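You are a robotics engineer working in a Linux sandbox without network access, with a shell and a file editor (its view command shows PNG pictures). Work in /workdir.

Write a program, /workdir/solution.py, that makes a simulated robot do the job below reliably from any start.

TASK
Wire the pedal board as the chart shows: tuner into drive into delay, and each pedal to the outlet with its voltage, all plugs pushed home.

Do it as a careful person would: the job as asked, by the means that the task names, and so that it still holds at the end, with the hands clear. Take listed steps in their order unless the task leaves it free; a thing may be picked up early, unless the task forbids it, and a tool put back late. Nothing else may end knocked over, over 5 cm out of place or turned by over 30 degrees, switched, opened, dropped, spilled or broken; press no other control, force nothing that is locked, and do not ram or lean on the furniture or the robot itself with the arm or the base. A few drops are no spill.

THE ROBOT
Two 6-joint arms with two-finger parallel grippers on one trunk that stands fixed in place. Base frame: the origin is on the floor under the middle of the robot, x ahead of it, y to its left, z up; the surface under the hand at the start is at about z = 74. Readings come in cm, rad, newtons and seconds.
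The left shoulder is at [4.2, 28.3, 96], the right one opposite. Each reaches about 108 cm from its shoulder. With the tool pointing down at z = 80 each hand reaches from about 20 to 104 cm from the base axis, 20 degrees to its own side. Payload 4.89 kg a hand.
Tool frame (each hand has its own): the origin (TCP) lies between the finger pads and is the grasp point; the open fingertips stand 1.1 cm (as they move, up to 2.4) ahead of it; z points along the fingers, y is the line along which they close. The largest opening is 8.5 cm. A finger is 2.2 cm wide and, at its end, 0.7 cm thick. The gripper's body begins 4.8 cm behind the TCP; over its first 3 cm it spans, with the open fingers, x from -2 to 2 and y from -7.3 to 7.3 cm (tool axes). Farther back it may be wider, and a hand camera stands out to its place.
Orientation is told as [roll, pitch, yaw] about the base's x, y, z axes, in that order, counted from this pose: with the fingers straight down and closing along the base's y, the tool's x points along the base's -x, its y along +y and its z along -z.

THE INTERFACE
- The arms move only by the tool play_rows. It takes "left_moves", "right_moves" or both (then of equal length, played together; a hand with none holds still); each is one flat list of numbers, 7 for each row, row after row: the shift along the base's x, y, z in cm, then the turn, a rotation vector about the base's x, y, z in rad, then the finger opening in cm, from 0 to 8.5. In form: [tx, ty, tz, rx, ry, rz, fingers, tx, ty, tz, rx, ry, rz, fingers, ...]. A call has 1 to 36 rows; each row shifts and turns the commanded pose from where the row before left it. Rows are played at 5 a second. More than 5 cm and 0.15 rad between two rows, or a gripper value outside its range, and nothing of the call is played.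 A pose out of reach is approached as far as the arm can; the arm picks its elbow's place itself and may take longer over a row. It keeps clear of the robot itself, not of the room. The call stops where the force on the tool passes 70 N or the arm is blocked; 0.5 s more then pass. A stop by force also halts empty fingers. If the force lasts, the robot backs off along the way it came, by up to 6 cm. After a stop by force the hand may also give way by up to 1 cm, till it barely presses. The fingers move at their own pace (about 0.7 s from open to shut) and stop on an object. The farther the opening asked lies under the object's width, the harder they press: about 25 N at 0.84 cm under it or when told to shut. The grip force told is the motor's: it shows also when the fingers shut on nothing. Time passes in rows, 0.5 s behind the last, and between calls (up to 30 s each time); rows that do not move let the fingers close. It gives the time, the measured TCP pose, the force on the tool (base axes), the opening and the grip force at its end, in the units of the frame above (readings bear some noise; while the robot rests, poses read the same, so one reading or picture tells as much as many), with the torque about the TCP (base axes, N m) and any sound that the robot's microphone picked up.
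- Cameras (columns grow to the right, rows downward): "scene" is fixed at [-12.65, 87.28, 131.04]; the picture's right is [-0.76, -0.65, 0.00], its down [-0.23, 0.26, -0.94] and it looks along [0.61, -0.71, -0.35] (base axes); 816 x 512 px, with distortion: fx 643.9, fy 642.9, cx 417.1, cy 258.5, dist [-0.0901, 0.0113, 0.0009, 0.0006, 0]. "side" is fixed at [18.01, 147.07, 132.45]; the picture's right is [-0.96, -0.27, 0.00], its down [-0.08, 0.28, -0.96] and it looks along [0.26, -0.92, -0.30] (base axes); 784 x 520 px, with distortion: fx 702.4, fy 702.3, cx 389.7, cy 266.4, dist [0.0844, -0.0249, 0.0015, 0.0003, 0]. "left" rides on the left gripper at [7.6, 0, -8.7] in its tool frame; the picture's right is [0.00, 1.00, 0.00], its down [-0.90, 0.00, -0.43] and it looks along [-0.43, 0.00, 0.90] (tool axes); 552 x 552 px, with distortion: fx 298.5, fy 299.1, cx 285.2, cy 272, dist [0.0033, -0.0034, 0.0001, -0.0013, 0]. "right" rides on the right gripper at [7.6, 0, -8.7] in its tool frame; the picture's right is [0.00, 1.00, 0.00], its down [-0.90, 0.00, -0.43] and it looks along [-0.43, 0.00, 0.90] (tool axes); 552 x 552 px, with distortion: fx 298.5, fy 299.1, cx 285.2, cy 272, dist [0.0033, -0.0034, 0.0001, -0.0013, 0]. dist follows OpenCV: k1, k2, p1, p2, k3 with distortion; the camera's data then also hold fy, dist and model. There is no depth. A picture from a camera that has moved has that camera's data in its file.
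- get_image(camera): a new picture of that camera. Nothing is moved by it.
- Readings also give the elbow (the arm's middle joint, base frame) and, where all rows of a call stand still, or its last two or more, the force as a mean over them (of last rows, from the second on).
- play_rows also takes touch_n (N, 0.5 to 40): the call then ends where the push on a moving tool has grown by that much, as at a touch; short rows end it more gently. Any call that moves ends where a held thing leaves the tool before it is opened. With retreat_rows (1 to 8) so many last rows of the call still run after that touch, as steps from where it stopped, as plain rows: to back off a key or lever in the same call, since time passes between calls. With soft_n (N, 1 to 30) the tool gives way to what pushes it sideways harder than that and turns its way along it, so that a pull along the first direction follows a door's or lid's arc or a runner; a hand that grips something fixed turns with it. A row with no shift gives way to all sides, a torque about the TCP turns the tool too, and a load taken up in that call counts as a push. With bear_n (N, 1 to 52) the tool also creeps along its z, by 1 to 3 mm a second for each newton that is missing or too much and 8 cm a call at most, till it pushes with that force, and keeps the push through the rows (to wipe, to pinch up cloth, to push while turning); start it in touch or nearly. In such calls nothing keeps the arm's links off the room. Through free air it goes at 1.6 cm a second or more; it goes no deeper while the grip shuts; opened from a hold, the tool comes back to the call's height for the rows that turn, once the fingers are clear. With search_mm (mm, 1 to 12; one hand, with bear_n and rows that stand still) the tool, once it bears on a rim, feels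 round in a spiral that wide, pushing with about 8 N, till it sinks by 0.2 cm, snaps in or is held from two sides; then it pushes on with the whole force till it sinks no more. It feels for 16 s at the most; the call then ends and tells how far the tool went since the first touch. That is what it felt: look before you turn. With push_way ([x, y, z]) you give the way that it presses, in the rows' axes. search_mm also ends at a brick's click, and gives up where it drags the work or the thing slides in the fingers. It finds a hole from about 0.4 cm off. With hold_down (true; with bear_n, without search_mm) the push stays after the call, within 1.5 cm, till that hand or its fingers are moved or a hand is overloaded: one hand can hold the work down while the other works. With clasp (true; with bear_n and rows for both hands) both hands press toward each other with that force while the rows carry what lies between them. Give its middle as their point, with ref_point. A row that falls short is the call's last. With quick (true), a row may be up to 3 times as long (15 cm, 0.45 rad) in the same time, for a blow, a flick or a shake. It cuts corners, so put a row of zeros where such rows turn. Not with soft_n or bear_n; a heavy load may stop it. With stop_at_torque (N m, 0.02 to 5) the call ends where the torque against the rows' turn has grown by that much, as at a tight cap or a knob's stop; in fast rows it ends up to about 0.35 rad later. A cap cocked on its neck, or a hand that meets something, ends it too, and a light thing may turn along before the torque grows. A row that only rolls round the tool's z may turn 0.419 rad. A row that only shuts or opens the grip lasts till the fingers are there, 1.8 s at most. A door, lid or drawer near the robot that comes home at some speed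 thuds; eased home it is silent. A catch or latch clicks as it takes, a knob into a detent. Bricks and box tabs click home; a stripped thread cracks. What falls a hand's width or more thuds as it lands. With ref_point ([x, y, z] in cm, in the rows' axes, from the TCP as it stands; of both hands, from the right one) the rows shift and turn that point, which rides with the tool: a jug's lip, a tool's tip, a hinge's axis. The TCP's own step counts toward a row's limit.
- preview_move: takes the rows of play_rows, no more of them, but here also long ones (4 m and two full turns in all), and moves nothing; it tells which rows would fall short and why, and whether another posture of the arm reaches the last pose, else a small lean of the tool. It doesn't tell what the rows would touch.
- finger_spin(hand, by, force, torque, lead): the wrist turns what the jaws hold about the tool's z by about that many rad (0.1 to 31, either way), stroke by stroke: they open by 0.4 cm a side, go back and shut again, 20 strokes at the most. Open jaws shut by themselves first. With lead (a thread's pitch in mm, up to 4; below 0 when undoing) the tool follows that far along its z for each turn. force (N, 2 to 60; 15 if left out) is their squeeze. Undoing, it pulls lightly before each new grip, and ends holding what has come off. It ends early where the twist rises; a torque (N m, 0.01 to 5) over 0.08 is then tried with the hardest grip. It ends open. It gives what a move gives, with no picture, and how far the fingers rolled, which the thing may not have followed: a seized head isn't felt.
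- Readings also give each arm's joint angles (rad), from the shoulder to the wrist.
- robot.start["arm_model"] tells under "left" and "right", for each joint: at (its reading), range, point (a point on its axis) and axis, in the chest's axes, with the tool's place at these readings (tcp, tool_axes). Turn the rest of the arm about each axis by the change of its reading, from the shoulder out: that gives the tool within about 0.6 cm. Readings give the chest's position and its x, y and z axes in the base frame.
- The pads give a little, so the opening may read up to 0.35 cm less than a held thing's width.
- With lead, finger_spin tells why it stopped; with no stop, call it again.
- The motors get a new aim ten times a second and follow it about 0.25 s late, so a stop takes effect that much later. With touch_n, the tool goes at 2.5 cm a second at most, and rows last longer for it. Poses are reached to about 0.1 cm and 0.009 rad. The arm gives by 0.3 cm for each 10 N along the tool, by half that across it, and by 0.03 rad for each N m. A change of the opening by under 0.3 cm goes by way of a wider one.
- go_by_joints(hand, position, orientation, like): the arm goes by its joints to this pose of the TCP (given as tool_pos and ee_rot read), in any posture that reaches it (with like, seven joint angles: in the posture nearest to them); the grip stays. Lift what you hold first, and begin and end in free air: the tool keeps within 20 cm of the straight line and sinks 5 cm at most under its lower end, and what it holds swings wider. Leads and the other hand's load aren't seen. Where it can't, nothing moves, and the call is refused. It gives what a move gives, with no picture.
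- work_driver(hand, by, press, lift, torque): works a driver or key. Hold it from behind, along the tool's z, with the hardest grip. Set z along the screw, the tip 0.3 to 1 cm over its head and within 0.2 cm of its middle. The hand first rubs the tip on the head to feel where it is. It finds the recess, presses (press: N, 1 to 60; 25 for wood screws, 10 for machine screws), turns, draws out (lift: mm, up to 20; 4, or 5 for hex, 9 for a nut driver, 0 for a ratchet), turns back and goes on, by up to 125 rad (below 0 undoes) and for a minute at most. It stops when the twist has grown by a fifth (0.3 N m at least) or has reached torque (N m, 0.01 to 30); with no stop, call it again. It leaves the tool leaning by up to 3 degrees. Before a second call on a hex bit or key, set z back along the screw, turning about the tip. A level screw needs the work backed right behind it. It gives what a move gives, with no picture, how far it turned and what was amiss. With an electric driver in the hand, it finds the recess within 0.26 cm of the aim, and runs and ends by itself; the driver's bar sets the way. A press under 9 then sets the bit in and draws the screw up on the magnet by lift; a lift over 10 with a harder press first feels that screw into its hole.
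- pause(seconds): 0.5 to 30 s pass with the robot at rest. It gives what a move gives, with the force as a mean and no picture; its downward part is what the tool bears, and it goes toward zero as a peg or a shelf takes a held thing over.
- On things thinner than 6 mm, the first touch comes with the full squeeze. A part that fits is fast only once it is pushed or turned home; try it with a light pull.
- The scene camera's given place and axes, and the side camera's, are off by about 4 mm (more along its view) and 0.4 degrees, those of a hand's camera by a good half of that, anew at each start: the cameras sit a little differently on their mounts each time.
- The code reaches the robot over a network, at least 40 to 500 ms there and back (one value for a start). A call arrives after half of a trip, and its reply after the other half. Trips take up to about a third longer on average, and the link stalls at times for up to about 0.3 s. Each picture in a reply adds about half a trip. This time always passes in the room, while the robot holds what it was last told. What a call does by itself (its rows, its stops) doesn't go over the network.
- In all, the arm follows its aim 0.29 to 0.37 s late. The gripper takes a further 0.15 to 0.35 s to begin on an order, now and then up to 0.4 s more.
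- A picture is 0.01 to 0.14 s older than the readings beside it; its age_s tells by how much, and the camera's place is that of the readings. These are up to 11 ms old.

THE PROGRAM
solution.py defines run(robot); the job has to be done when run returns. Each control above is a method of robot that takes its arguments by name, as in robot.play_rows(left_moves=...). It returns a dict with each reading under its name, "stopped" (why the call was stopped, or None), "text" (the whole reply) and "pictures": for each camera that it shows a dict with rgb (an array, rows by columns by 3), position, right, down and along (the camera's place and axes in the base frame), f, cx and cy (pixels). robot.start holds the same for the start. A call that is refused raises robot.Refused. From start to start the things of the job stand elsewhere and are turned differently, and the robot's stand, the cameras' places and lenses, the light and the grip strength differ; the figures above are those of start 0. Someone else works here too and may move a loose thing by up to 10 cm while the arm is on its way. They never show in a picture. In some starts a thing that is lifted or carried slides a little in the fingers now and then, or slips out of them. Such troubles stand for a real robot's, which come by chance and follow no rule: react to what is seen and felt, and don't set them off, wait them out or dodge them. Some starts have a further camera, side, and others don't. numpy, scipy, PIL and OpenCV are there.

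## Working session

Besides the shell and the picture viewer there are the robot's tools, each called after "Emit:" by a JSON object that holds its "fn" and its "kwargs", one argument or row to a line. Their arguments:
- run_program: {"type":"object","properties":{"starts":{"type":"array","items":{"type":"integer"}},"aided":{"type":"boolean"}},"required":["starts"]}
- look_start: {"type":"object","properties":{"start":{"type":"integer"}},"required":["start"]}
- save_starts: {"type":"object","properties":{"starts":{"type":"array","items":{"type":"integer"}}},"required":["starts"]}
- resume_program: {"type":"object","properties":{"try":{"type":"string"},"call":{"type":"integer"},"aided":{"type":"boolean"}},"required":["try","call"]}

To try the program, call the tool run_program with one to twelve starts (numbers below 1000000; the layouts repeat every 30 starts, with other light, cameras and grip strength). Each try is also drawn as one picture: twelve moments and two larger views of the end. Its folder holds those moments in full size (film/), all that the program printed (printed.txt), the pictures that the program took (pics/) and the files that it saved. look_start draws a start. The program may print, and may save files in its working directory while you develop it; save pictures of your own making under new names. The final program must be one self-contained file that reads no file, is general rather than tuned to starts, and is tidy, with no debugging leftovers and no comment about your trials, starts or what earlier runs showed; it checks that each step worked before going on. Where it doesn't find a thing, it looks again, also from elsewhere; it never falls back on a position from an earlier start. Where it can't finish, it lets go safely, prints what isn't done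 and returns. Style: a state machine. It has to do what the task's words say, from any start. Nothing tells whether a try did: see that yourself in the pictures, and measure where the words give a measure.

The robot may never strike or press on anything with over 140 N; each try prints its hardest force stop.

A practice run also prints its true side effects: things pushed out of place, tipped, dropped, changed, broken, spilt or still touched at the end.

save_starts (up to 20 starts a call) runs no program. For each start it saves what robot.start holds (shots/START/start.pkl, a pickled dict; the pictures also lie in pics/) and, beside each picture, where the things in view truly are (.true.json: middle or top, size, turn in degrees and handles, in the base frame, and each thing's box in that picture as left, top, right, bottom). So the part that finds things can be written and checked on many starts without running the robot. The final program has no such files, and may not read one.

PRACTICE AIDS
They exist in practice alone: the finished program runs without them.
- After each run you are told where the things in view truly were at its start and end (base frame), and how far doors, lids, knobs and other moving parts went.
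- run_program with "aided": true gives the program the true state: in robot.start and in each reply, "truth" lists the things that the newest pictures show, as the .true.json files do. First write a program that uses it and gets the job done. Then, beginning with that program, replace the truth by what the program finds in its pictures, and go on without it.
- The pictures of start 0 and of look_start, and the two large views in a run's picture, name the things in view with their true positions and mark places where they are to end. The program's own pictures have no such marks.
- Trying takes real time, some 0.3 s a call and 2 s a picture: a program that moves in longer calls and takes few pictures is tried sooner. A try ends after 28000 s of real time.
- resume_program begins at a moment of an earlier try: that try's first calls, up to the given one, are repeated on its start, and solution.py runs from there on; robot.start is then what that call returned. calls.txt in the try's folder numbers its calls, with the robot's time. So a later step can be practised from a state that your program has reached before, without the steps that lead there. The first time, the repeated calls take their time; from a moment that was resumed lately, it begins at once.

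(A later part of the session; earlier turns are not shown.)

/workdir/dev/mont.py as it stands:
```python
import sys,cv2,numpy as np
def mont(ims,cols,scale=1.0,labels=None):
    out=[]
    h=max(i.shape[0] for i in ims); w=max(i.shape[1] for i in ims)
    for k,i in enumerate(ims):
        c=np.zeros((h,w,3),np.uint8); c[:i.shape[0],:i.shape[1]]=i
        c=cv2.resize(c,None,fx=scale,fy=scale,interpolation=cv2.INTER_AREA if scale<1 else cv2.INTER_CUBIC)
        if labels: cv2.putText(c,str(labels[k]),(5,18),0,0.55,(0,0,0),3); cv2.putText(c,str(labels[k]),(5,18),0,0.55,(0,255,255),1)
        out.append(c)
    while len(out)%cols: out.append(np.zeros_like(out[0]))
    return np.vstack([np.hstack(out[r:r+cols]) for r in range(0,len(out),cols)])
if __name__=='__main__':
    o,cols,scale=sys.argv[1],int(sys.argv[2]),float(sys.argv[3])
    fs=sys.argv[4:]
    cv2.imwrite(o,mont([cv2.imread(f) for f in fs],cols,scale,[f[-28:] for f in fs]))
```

View /workdir/dev/m1.png

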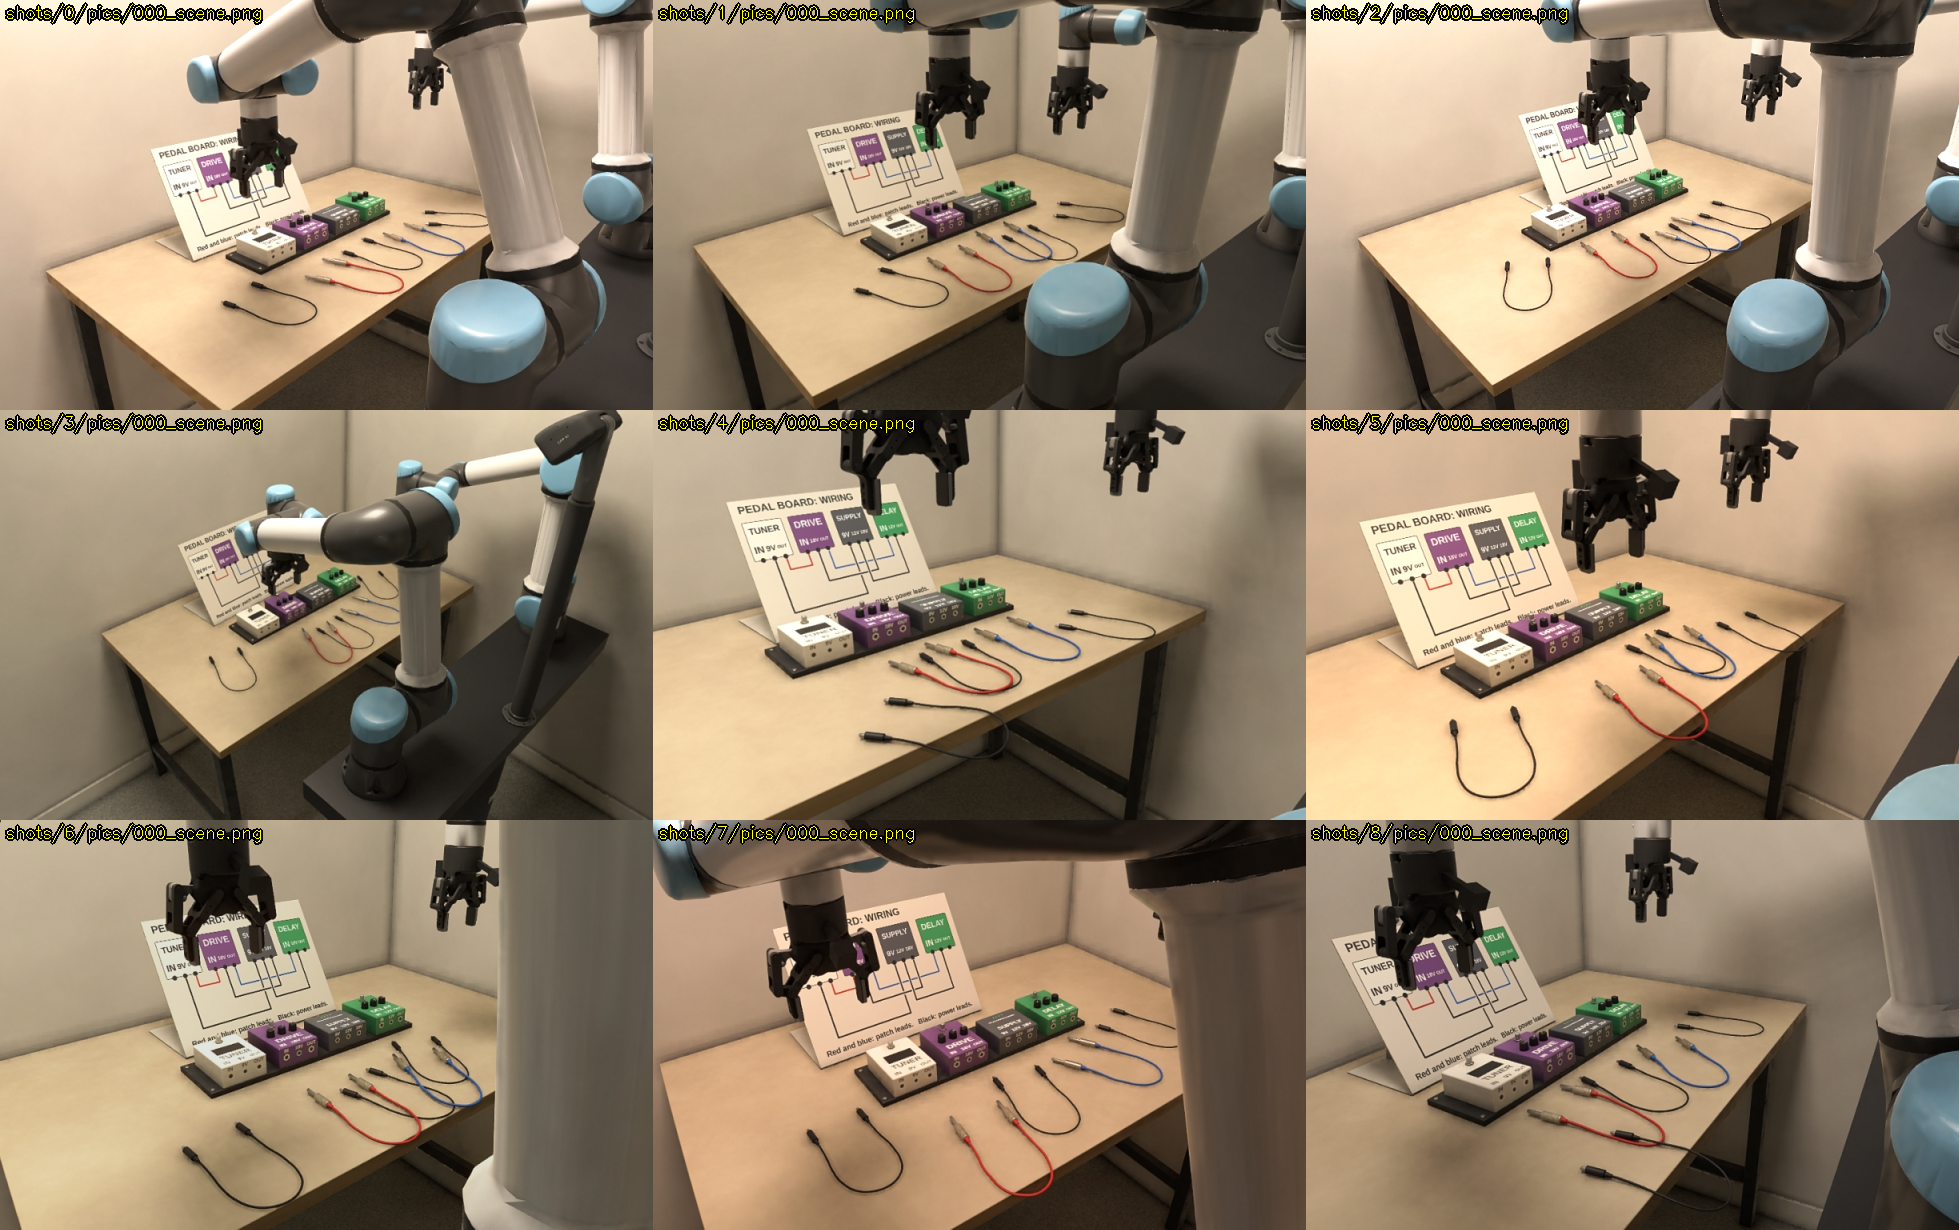

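View /workdir/dev/m2.png

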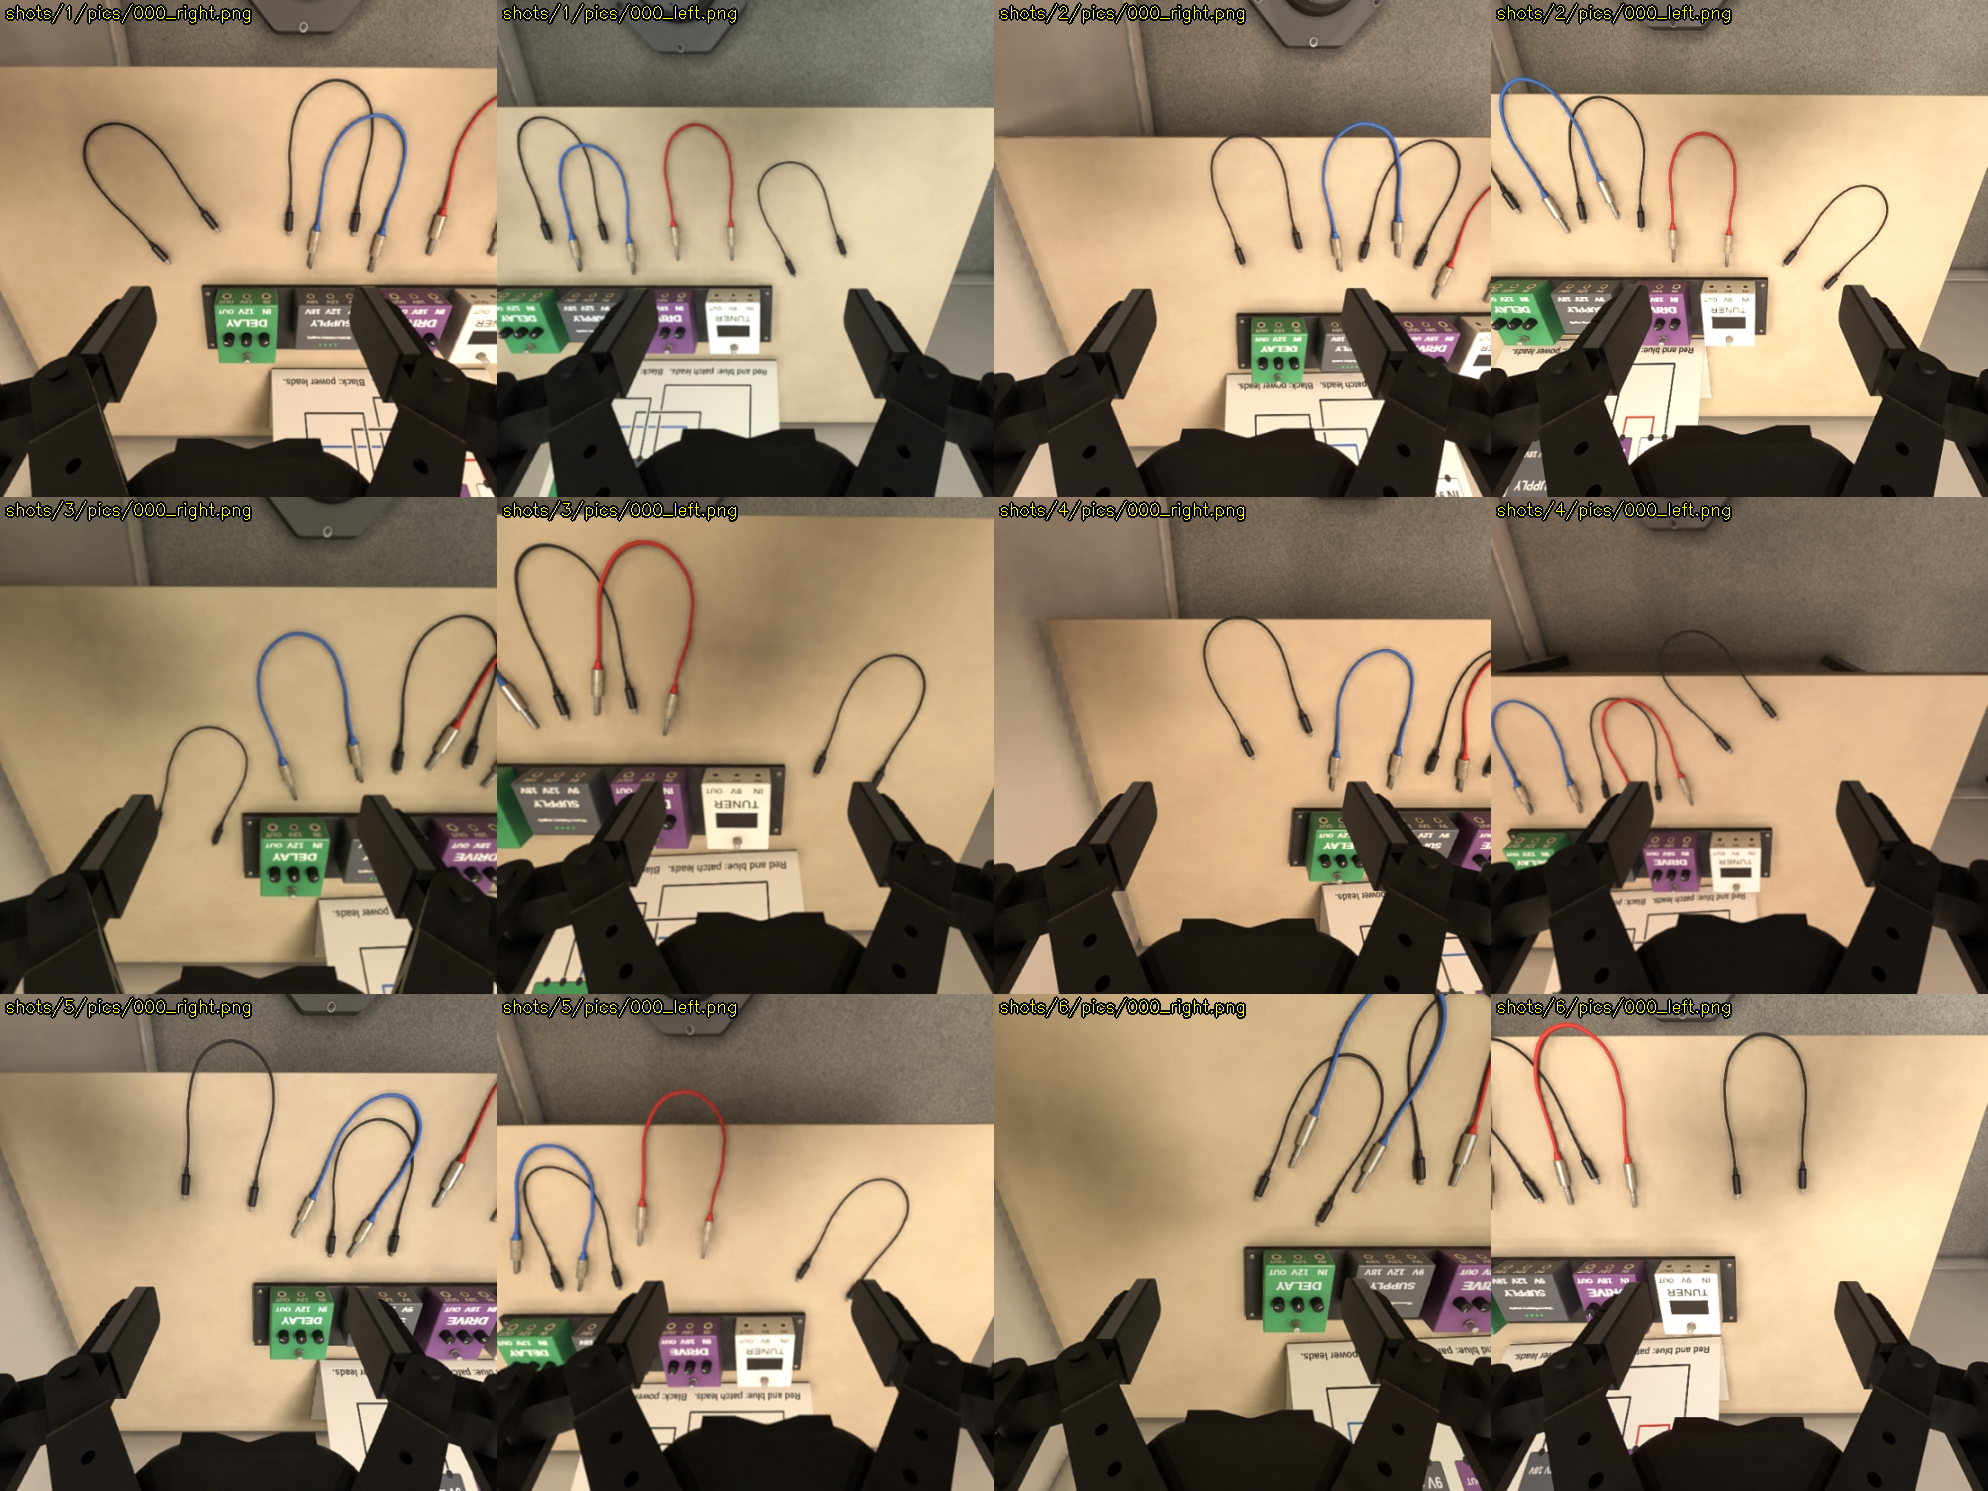

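```bash
cd /workdir; python3 dev/mont.py dev/m1.png 3 0.8 $(for i in 9 10 11 12 13 14 15 16 17 18 19; do echo shots/$i/pics/000_scene.png; done)
python3 - <<'E'
import cv2
i=cv2.imread('/workdir/shots/4/pics/000_scene.png')[80:400,80:560]
cv2.imwrite('/workdir/dev/m2.png',cv2.resize(i,None,fx=3.5,fy=3.5,interpolation=cv2.INTER_CUBIC))
E
```

```text
(no output)
```

View /workdir/dev/m1.png

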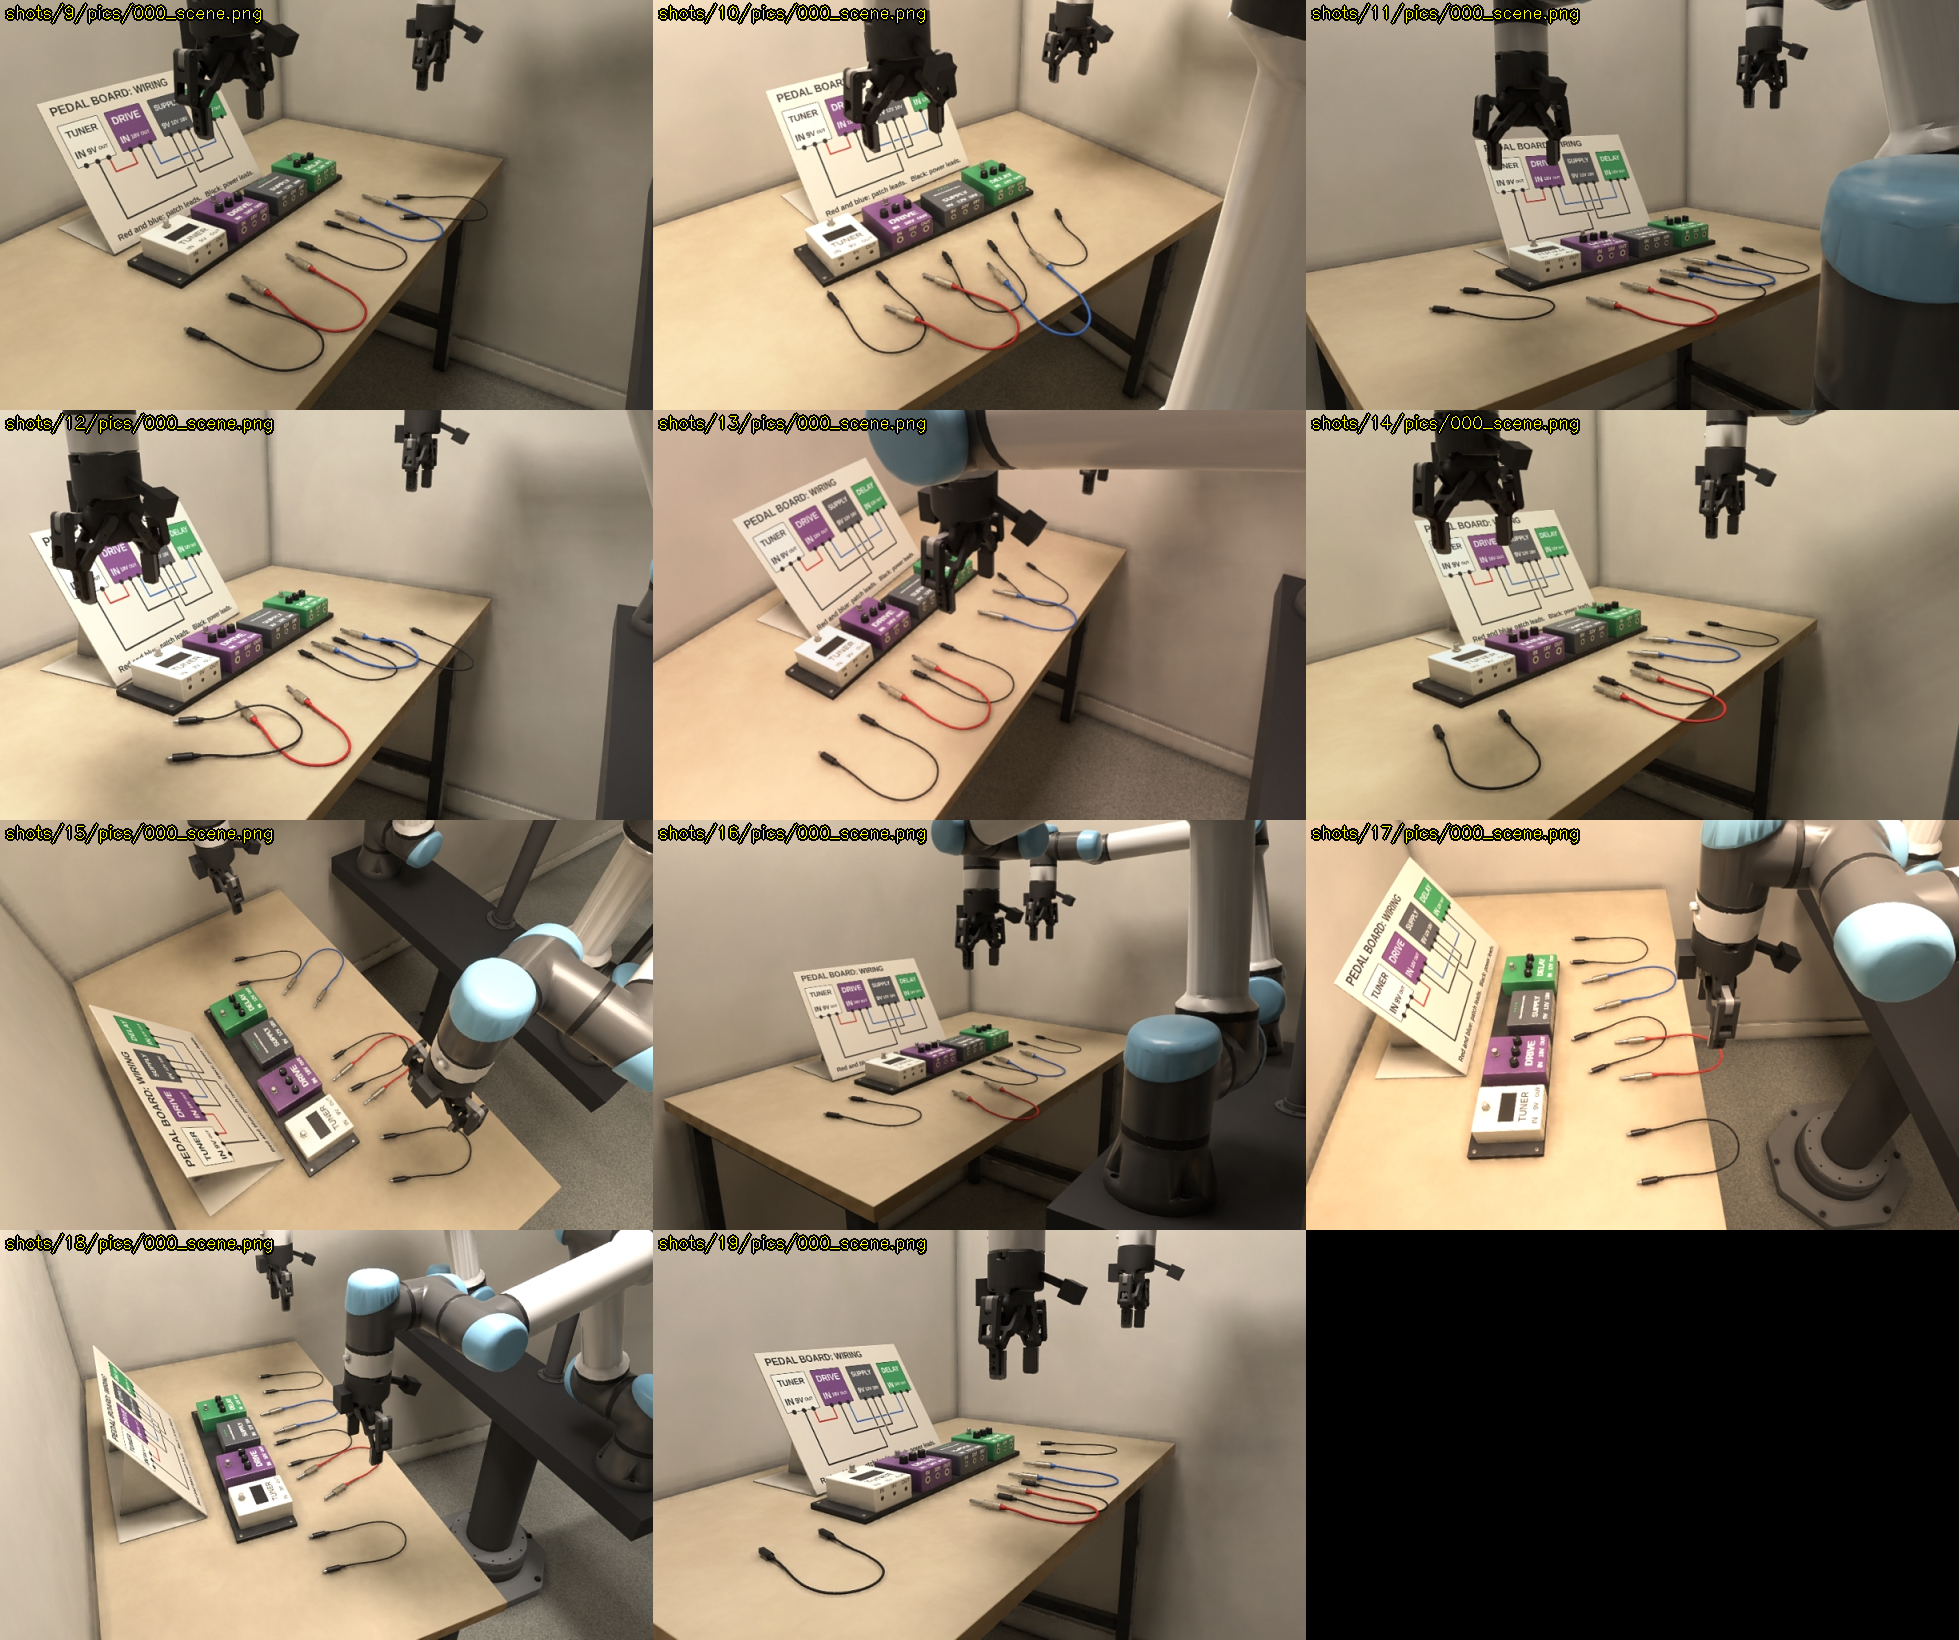

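View /workdir/dev/m2.png

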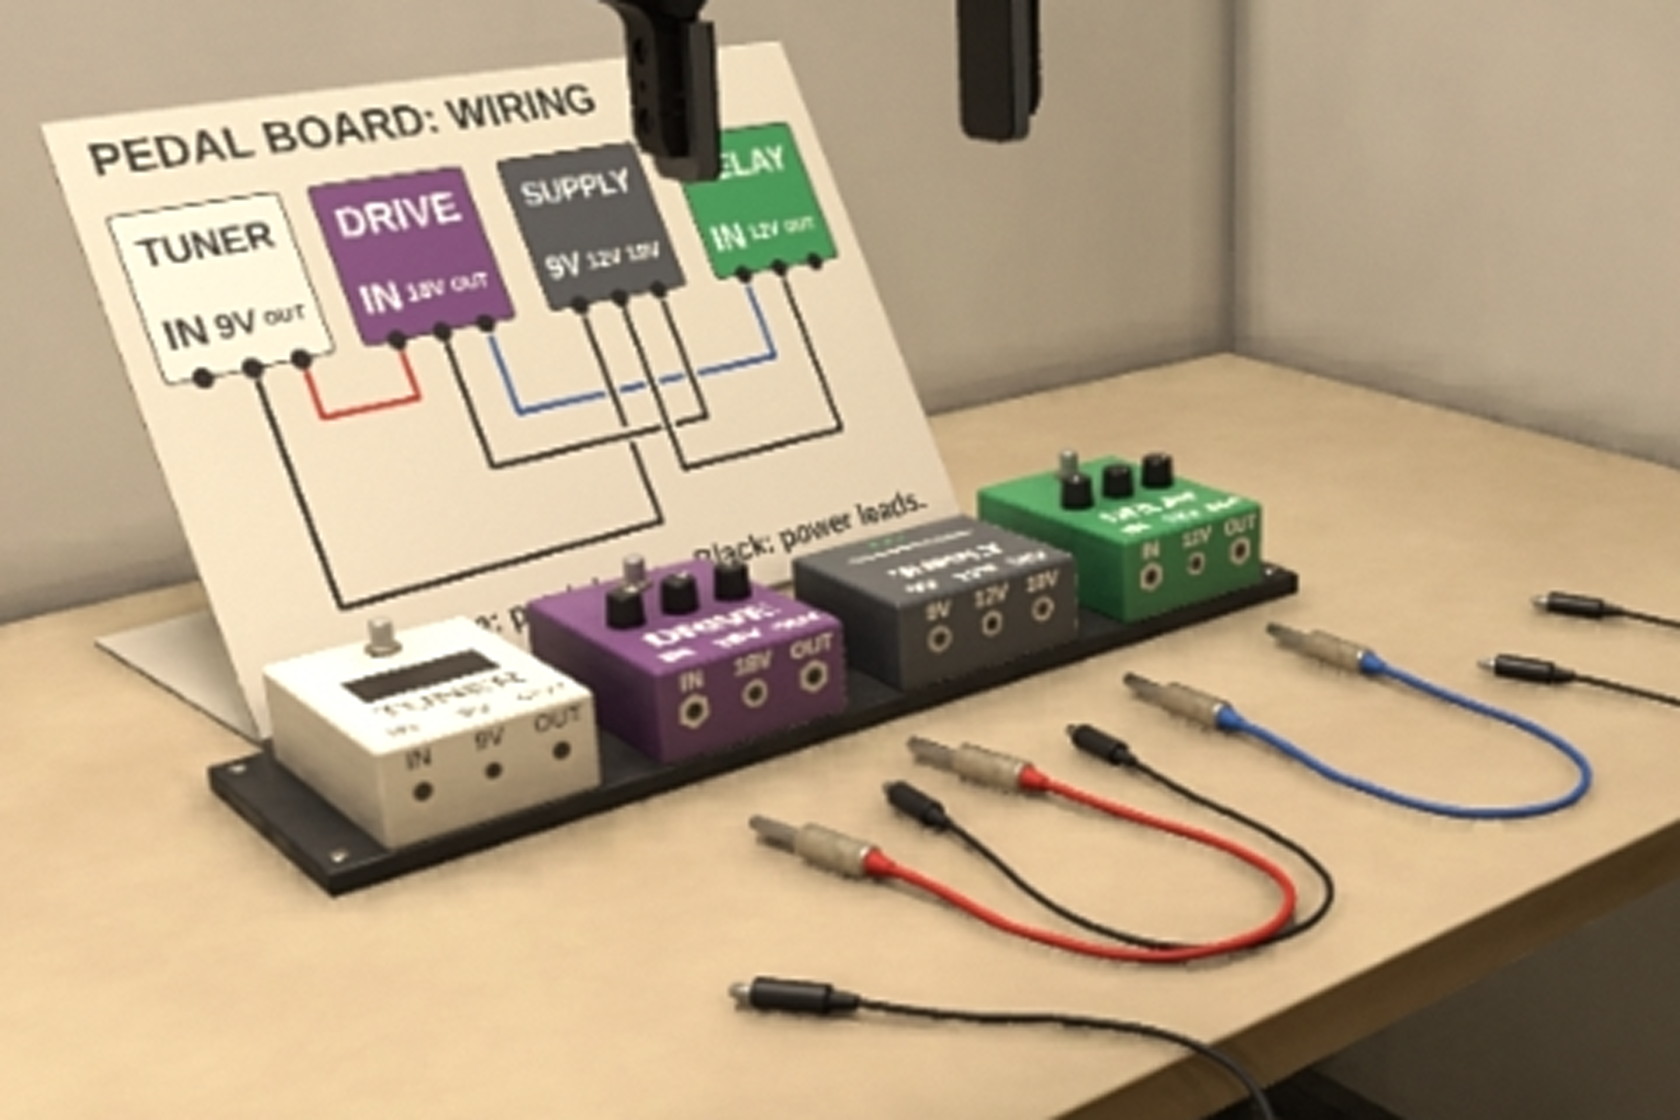

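```bash
cd /workdir; cat > dev/geo.py <<'E'
import numpy as np, cv2, json, pickle
class Cam:
    def __init__(s,p):
        s.pos=np.array(p['position'],float)
        R=np.array([p['right'],p['down'],p['along']],float)
        u,_,vt=np.linalg.svd(R); s.R=u@vt
        s.K=np.array([[p['f'],0,p['cx']],[0,p.get('fy',p['f']),p['cy']],[0,0,1.]])
        s.dist=np.array(p.get('dist',np.zeros(5)),float)
        s.rgb=p.get('rgb')
    def proj(s,P):
        P=np.asarray(P,float).reshape(-1,3)
        q=(P-s.pos)@s.R.T
        return cv2.projectPoints(q,np.zeros(3),np.zeros(3),s.K,s.dist)[0].reshape(-1,2)
    def ray(s,uv):
        n=cv2.undistortPoints(np.asarray(uv,float).reshape(-1,1,2),s.K,s.dist).reshape(-1,2)
        d=np.c_[n,np.ones(len(n))]@s.R
        return d/np.linalg.norm(d,axis=1,keepdims=True)
    def atz(s,uv,z):
        d=s.ray(uv); return s.pos+d*((z-s.pos[2])/d[:,2])[:,None]
def load(path):
    p=json.load(open(path[:-4]+'.json')); p['rgb']=cv2.imread(path)[:,:,::-1].copy(); return Cam(p)
def tri(cams,uvs):
    A=np.zeros((3,3));b=np.zeros(3)
    for c,uv in zip(cams,uvs):
        d=c.ray(uv)[0]; M=np.eye(3)-np.outer(d,d); A+=M; b+=M@c.pos
    return np.linalg.solve(A,b)
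def ortho(c,z,x0,x1,y0,y1,res):
    xs=np.arange(x1,x0,-res); ys=np.arange(y1,y0,-res)
    X,Y=np.meshgrid(xs,ys,indexing='ij')
    uv=c.proj(np.c_[X.ravel(),Y.ravel(),np.full(X.size,z)]).reshape(*X.shape,2).astype(np.float32)
    return cv2.remap(c.rgb,uv[...,0],uv[...,1],cv2.INTER_CUBIC)
E
cd dev; python3 - <<'E'
from geo import *
for i in range(20):
    T=json.load(open(f'../shots/{i}/pics/000_scene.true.json'))['things']
    s=pickle.load(open(f'../shots/{i}/start.pkl','rb'))
    print(i,[t['centre'][2] for t in T if 'plug' in t['name']], [np.round(np.array(s['pictures'][h]['position'])-s[h+'_tool_pos'],2) for h in('left','right')])
c=load('../shots/0/pics/000_left.png')
print(c.atz([[265,252],[265,347]],75))
c=load('../shots/0/pics/000_right.png')
print(c.atz([[309,246],[307,321]],75))
E
```

```text
0 [74.7, 74.7, 74.7, 74.7, 74.6, 74.6, 74.6, 74.6, 74.6, 74.6] [array([-7.49,  0.05,  8.69]), array([-7.73,  0.15,  8.76])]
1 [74.7, 74.7, 74.7, 74.7, 74.6, 74.6, 74.6, 74.6, 74.6, 74.6] [array([-7.52,  0.05,  8.7 ]), array([-7.77,  0.07,  8.75])]
2 [74.7, 74.7, 74.7, 74.7, 74.6, 74.6, 74.6, 74.6, 74.6, 74.6] [array([-7.54,  0.07,  8.7 ]), array([-7.75, -0.08,  8.78])]
3 [74.7, 74.7, 74.7, 74.7, 74.6, 74.6, 74.6, 74.6, 74.6, 74.6] [array([-7.56, -0.1 ,  8.7 ]), array([-7.43,  0.16,  8.77])]
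4 [74.7, 74.7, 74.7, 74.7, 74.6, 74.6, 74.6, 74.6, 74.6, 74.6] [array([-7.51,  0.04,  8.68]), array([-7.73,  0.09,  8.77])]
5 [74.7, 74.7, 74.7, 74.7, 74.6, 74.6, 74.6, 74.6, 74.6, 74.6] [array([-7.59, -0.06,  8.69]), array([-7.41,  0.06,  8.76])]
6 [74.7, 74.7, 74.7, 74.7, 74.6, 74.6, 74.6, 74.6, 74.6, 74.6] [array([-7.52,  0.04,  8.69]), array([-7.73,  0.02,  8.78])]
7 [74.7, 74.7, 74.7, 74.7, 74.6, 74.6, 74.6, 74.6, 74.6, 74.6] [array([-7.63, -0.04,  8.69]), array([-7.42,  0.04,  8.78])]
8 [74.7, 74.7, 74.7, 74.7, 74.6, 74.6, 74.6, 74.6, 74.6, 74.6] [array([-7.49,  0.  ,  8.7 ]), array([-7.71,  0.04,  8.75])]
9 [74.7, 74.7, 74.7, 74.7, 74.6, 74.6, 74.6, 74.6, 74.6, 74.6] [array([-7.5 ,  0.02,  8.7 ]), array([-7.72,  0.1 ,  8.74])]
10 [74.7, 74.7, 74.7, 74.7, 74.6, 74.6, 74.6, 74.6, 74.6, 74.6] [array([-7.52, -0.01,  8.7 ]), array([-7.61,  0.18,  8.76])]
11 [74.7, 74.7, 74.7, 74.7, 74.6, 74.6, 74.6, 74.6, 74.6, 74.6] [array([-7.62,  0.08,  8.72]), array([-7.56, -0.21,  8.77])]
12 [74.7, 74.7, 74.7, 74.7, 74.6, 74.6, 74.6, 74.6, 74.6, 74.6] [array([-7.56, -0.07,  8.7 ]), array([-7.44,  0.14,  8.76])]
13 [74.7, 74.7, 74.7, 74.7, 74.6, 74.6, 74.6, 74.6, 74.6, 74.6] [array([-7.54, -0.08,  8.7 ]), array([-7.46,  0.23,  8.8 ])]
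14 [74.7, 74.7, 74.7, 74.7, 74.6, 74.6, 74.6, 74.6, 74.6, 74.6] [array([-7.64,  0.01,  8.7 ]), array([-7.36, -0.13,  8.79])]
15 [74.7, 74.7, 74.7, 74.7, 74.6, 74.6, 74.6, 74.6, 74.6, 74.6] [array([-7.62, -0.05,  8.7 ]), array([-7.42,  0.01,  8.77])]
16 [74.7, 74.7, 74.7, 74.7, 74.6, 74.6, 74.6, 74.6, 74.6, 74.6] [array([-7.54,  0.04,  8.71]), array([-7.74, -0.04,  8.74])]
17 [74.7, 74.7, 74.7, 74.7, 74.6, 74.6, 74.6, 74.6, 74.6, 74.6] [array([-7.61,  0.09,  8.7 ]), array([-7.67, -0.14,  8.75])]
18 [74.7, 74.7, 74.7, 74.7, 74.6, 74.6, 74.6, 74.6, 74.6, 74.6] [array([-7.49,  0.05,  8.71]), array([-7.75,  0.07,  8.8 ])]
19 [74.7, 74.7, 74.7, 74.7, 74.6, 74.6, 74.6, 74.6, 74.6, 74.6] [array([-7.51, -0.04,  8.72]), array([-7.54,  0.2 ,  8.75])]
[[71.24900252 18.19907282 75.        ]
 [84.6900235  17.80023706 75.        ]]
[[ 71.10296792 -34.04574266  75.        ]
 [ 84.61043082 -33.92987117  75.        ]]
```

```bash
cd /workdir; cat > dev/lib0.py <<'E'
import numpy as np, pickle, time
from scipy.spatial.transform import Rotation as Rot
def rpy(r): return Rot.from_euler('xyz',r)
class Rig:
    def __init__(s,robot):
        s.r=robot; s.last=robot.start; s.w={h:float(min(8.5,robot.start[h+'_gripper_width'])) for h in('left','right')}; s.log=[]
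    def pos(s,h): return np.array(s.last[h+'_tool_pos'],float)
    def rot(s,h): return rpy(s.last[h+'_ee_rot'])
    def play(s,h,rows,tag='',**k):
        s.last=s.r.play_rows(**{h+'_moves':[float(v) for r in rows for v in r]},**k)
        l=s.last
        print(tag,'t',l['time_s'],h,l[h+'_tool_pos'],l[h+'_ee_rot'],'F',l[h+'_force'],'T',l[h+'_torque'],'w',l[h+'_gripper_width'],l[h+'_grip_force'],'stop',l['stopped'],list(l.get('pictures',{})))
        return l
    def go(s,h,p,r=None,w=None,step=4.0,tag='',**k):
        if w is not None: s.w[h]=w
        d=np.array(p,float)-s.pos(h)
        rv=np.zeros(3) if r is None else (rpy(r)*s.rot(h).inv()).as_rotvec()
        n=int(max(1,np.ceil(np.linalg.norm(d)/step),np.ceil(np.linalg.norm(rv)/0.12)))
        return s.play(h,[list(d/n)+list(rv/n)+[s.w[h]]]*n,tag,**k)
    def grip(s,h,w,tag='grip'):
        s.w[h]=w; return s.play(h,[[0]*6+[w]],tag)
    def shot(s,h,tag=''):
        o=s.r.get_image(camera=h)
        s.log.append((tag,h,{k:v for k,v in s.last.items() if k not in('pictures','arm_model')},o['pictures'][h]))
        return o
    def save(s): pickle.dump(s.log,open('log.pkl','wb'))
E
cat dev/lib0.py > solution.py; cat >> solution.py <<'E'
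def run(robot):
    g=Rig(robot)
    t=time.time()
    o=g.go('right',[50,-40,105],[0,0,0]); print(o['text']); print(o.keys())
    for y in (10,-1,-13,-25):
        g.go('left',[67,y,84],[0,0,0]); o=g.shot('left','a')
    print(o['text'],o.keys())
    for y in (-25,-13,-1,10):
        g.go('left',[67,y,83],[0,-0.6,0]); g.shot('left','b')
    g.go('left',[67,10,83],[0,0,0],w=1.4); g.grip('left',1.4); g.shot('left','c')
    g.grip('left',0); g.shot('left','c');g.shot('scene','c');g.shot('side','c')
    g.go('left',[60,10,100],[0,0,0],w=8.5)
    print(time.time()-t)
    g.save()
E
```

```text
(no output)
```

Emit:
{"fn": "run_program", "kwargs": {
  "starts": [0],
  "aided": true
}}

```text
start 0: the program ran to its end; ended at 24 s after 25 calls; force stops 0; side effects: none; picture: runs/002_start0/film.png
truly, at the start (base frame, cm): red patch lead middle [49.1, 3.3, 74.3]; jack plug middle [59.0, 11.4, 74.7], turned -73.0 degrees; jack plug middle [61.9, 2.2, 74.7], turned -73.0 degrees; blue patch lead middle [47.7, -23.5, 74.3]; jack plug middle [59.8, -19.3, 74.7], turned -92.0 degrees; jack plug middle [59.3, -28.9, 74.7], turned -92.0 degrees; power lead middle [56.1, 24.9, 74.2]; power plug middle [65.8, 31.8, 74.6], turned -78.0 degrees; power plug middle [67.7, 22.4, 74.6], turned -78.0 degrees; power lead middle [52.3, -9.5, 74.2]; power plug middle [62.6, -3.5, 74.6], turned -84.0 degrees; power plug middle [63.6, -13.1, 74.6], turned -84.0 degrees; power lead middle [50.8, -44.8, 74.2]; power plug middle [56.4, -34.3, 74.6], turned -52.0 degrees; power plug middle [62.3, -41.9, 74.6], turned -52.0 degrees; wiring chart middle [98.2, 3.5, 87.3], turned -92.0 degrees
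truly, at the end (base frame, cm): red patch lead middle [49.1, 3.3, 74.3]; jack plug middle [59.0, 11.4, 74.7], turned -73.0 degrees; jack plug middle [61.9, 2.2, 74.7], turned -73.0 degrees; blue patch lead middle [47.7, -23.5, 74.3]; jack plug middle [59.8, -19.3, 74.7], turned -92.0 degrees; jack plug middle [59.3, -28.9, 74.7], turned -92.0 degrees; power lead middle [56.1, 24.9, 74.2]; power plug middle [65.8, 31.8, 74.6], turned -78.0 degrees; power plug middle [67.7, 22.4, 74.6], turned -78.0 degrees; power lead middle [52.3, -9.5, 74.2]; power plug middle [62.6, -3.5, 74.6], turned -84.0 degrees; power plug middle [63.6, -13.1, 74.6], turned -84.0 degrees; power lead middle [50.8, -44.8, 74.2]; power plug middle [56.4, -34.3, 74.6], turned -52.0 degrees; power plug middle [62.3, -41.9, 74.6], turned -52.0 degrees; wiring chart middle [98.2, 3.5, 87.3], turned -92.0 degrees
543, 1.925, 1.571, 0.133]
left_elbow: [21.75, 39.06, 135.6]
right_tool_pos: [50.05, -40.03, 104.88]
right_ee_rot: [-0.002, -0.003, 0.0]
right_force: [-0.6, -0.5, -0.7]
right_torque: [0.03, -0.03, 0.01]
right_gripper_width: 8.52
right_grip_force: 0.0
right_joint angles: [-0.264, -0.147, 0.0, 1.95, 1.806, 1.571, -0.264]
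right_elbow: [0.33, -39.83, 137.97]
right joints allow a turn about the tool's z of: [3.316, -2.793]
chest position: [-0.01, 0.0, 96.01]
chest axes: [[1.0, -0.0001, 0.0], [0.0001, 1.0, 0.0], [0.0, 0.0, 1.0]]
dict_keys(['stopped', 'text', 'time_s', 'left_tool_pos', 'left_ee_rot', 'left_force', 'left_torque', 'left_gripper_width', 'left_grip_force', 'left_joint angles', 'left_elbow', 'right_tool_pos', 'right_ee_rot', 'right_force', 'right_torque', 'right_gripper_width', 'right_grip_force', 'right_joint angles', 'right_elbow', "right joints allow a turn about the tool's z of", 'chest position', 'chest axes', 'truth', 'pictures'])
 t 3.5 left [66.92, 9.88, 83.99] [0.002, 0.001, 0.0] F [-0.2, 0.0, 0.7] T [0.0, -0.01, 0.0] w 8.5 0.0 stop None []
 t 5.2 left [67.04, -0.95, 83.87] [0.003, 0.002, 0.0] F [-0.3, -0.2, 0.2] T [0.03, -0.02, 0.0] w 8.5 0.0 stop None []
 t 7.0 left [67.01, -12.86, 84.11] [-0.002, -0.004, 0.0] F [0.2, -0.1, -0.8] T [0.03, -0.02, -0.04] w 8.5 0.1 stop None []
 t 8.9 left [67.02, -25.03, 83.98] [-0.003, 0.0, 0.0] F [-0.1, -0.2, 0.2] T [0.0, -0.05, -0.01] w 8.5 0.1 stop None []
taken dict_keys(['stopped', 'text', 'taken', 'truth', 'pictures'])
 t 11.2 left [67.05, -25.01, 83.01] [0.003, -0.597, -0.005] F [-0.9, -1.0, 0.2] T [-0.01, -0.01, 0.01] w 8.5 0.2 stop None []
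 t 13.1 left [66.96, -12.99, 83.09] [-0.004, -0.604, 0.002] F [0.0, -0.6, 0.5] T [-0.01, 0.07, 0.01] w 8.5 0.1 stop None []
 t 14.7 left [67.01, -1.03, 82.95] [0.0, -0.601, 0.005] F [-0.5, -0.4, 0.5] T [-0.03, 0.0, -0.01] w 8.5 0.0 stop None []
 t 16.6 left [67.13, 10.01, 83.05] [0.004, -0.599, -0.007] F [-0.3, 0.0, 0.1] T [0.01, 0.02, 0.0] w 8.5 0.1 stop None []
 t 18.6 left [66.94, 10.0, 83.0] [-0.004, 0.0, 0.003] F [-0.1, 0.9, 0.8] T [-0.03, 0.0, -0.01] w 1.47 0.0 stop None []
grip t 19.7 left [66.94, 10.02, 82.97] [-0.004, 0.0, 0.002] F [-0.3, 0.4, 0.2] T [0.03, 0.02, 0.02] w 1.47 0.1 stop None []
grip t 21.4 left [66.95, 10.02, 82.98] [0.0, 0.003, 0.004] F [-0.1, 1.0, 0.0] T [-0.04, 0.02, -0.01] w 0.02 18.0 stop None []
 t 23.9 left [59.98, 10.0, 99.97] [-0.002, -0.003, 0.004] F [-1.1, 0.6, 0.3] T [0.01, -0.02, -0.02] w 8.52 0.1 stop None []
35.52575349807739
```

```bash
cd /workdir; ls -R tries 2>/dev/null| head -80; ls
```

```text
dev
pics
runs
shots
solution.py
start0
```

```bash
cd /workdir; ls -R runs | head -70; cat runs/002_start0/calls.txt | head -8; python3 dev/mont.py dev/m1.png 4 0.9 runs/002_start0/pics/*left.png
```

```text
runs:
002_start0

runs/002_start0:
calls.txt
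film
film.png
log.pkl
pics
printed.txt
solution.py

runs/002_start0/film:
00_0s.png
01_0s.png
02_5s.png
03_5s.png
04_11s.png
05_11s.png
06_17s.png
07_17s.png
08_22s.png
09_22s.png
10_24s.png
11_24s.png

runs/002_start0/pics:
000_left.json
000_left.png
000_right.json
000_right.png
000_scene.json
000_scene.png
000_side.json
000_side.png
003_left.json
003_left.png
006_left.json
006_left.png
008_left.json
008_left.png
010_left.json
010_left.png
013_left.json
013_left.png
015_left.json
015_left.png
017_left.json
017_left.png
020_left.json
020_left.png
023_left.json
023_left.png
025_left.json
025_left.png
026_scene.json
026_scene.png
027_side.json
027_side.png
1 1.7 s play_rows
2 3.5 s play_rows
3 3.7 s get_image
4 5.2 s play_rows
5 5.3 s get_image
6 7.0 s play_rows
7 7.2 s get_image
8 8.9 s play_rows
```

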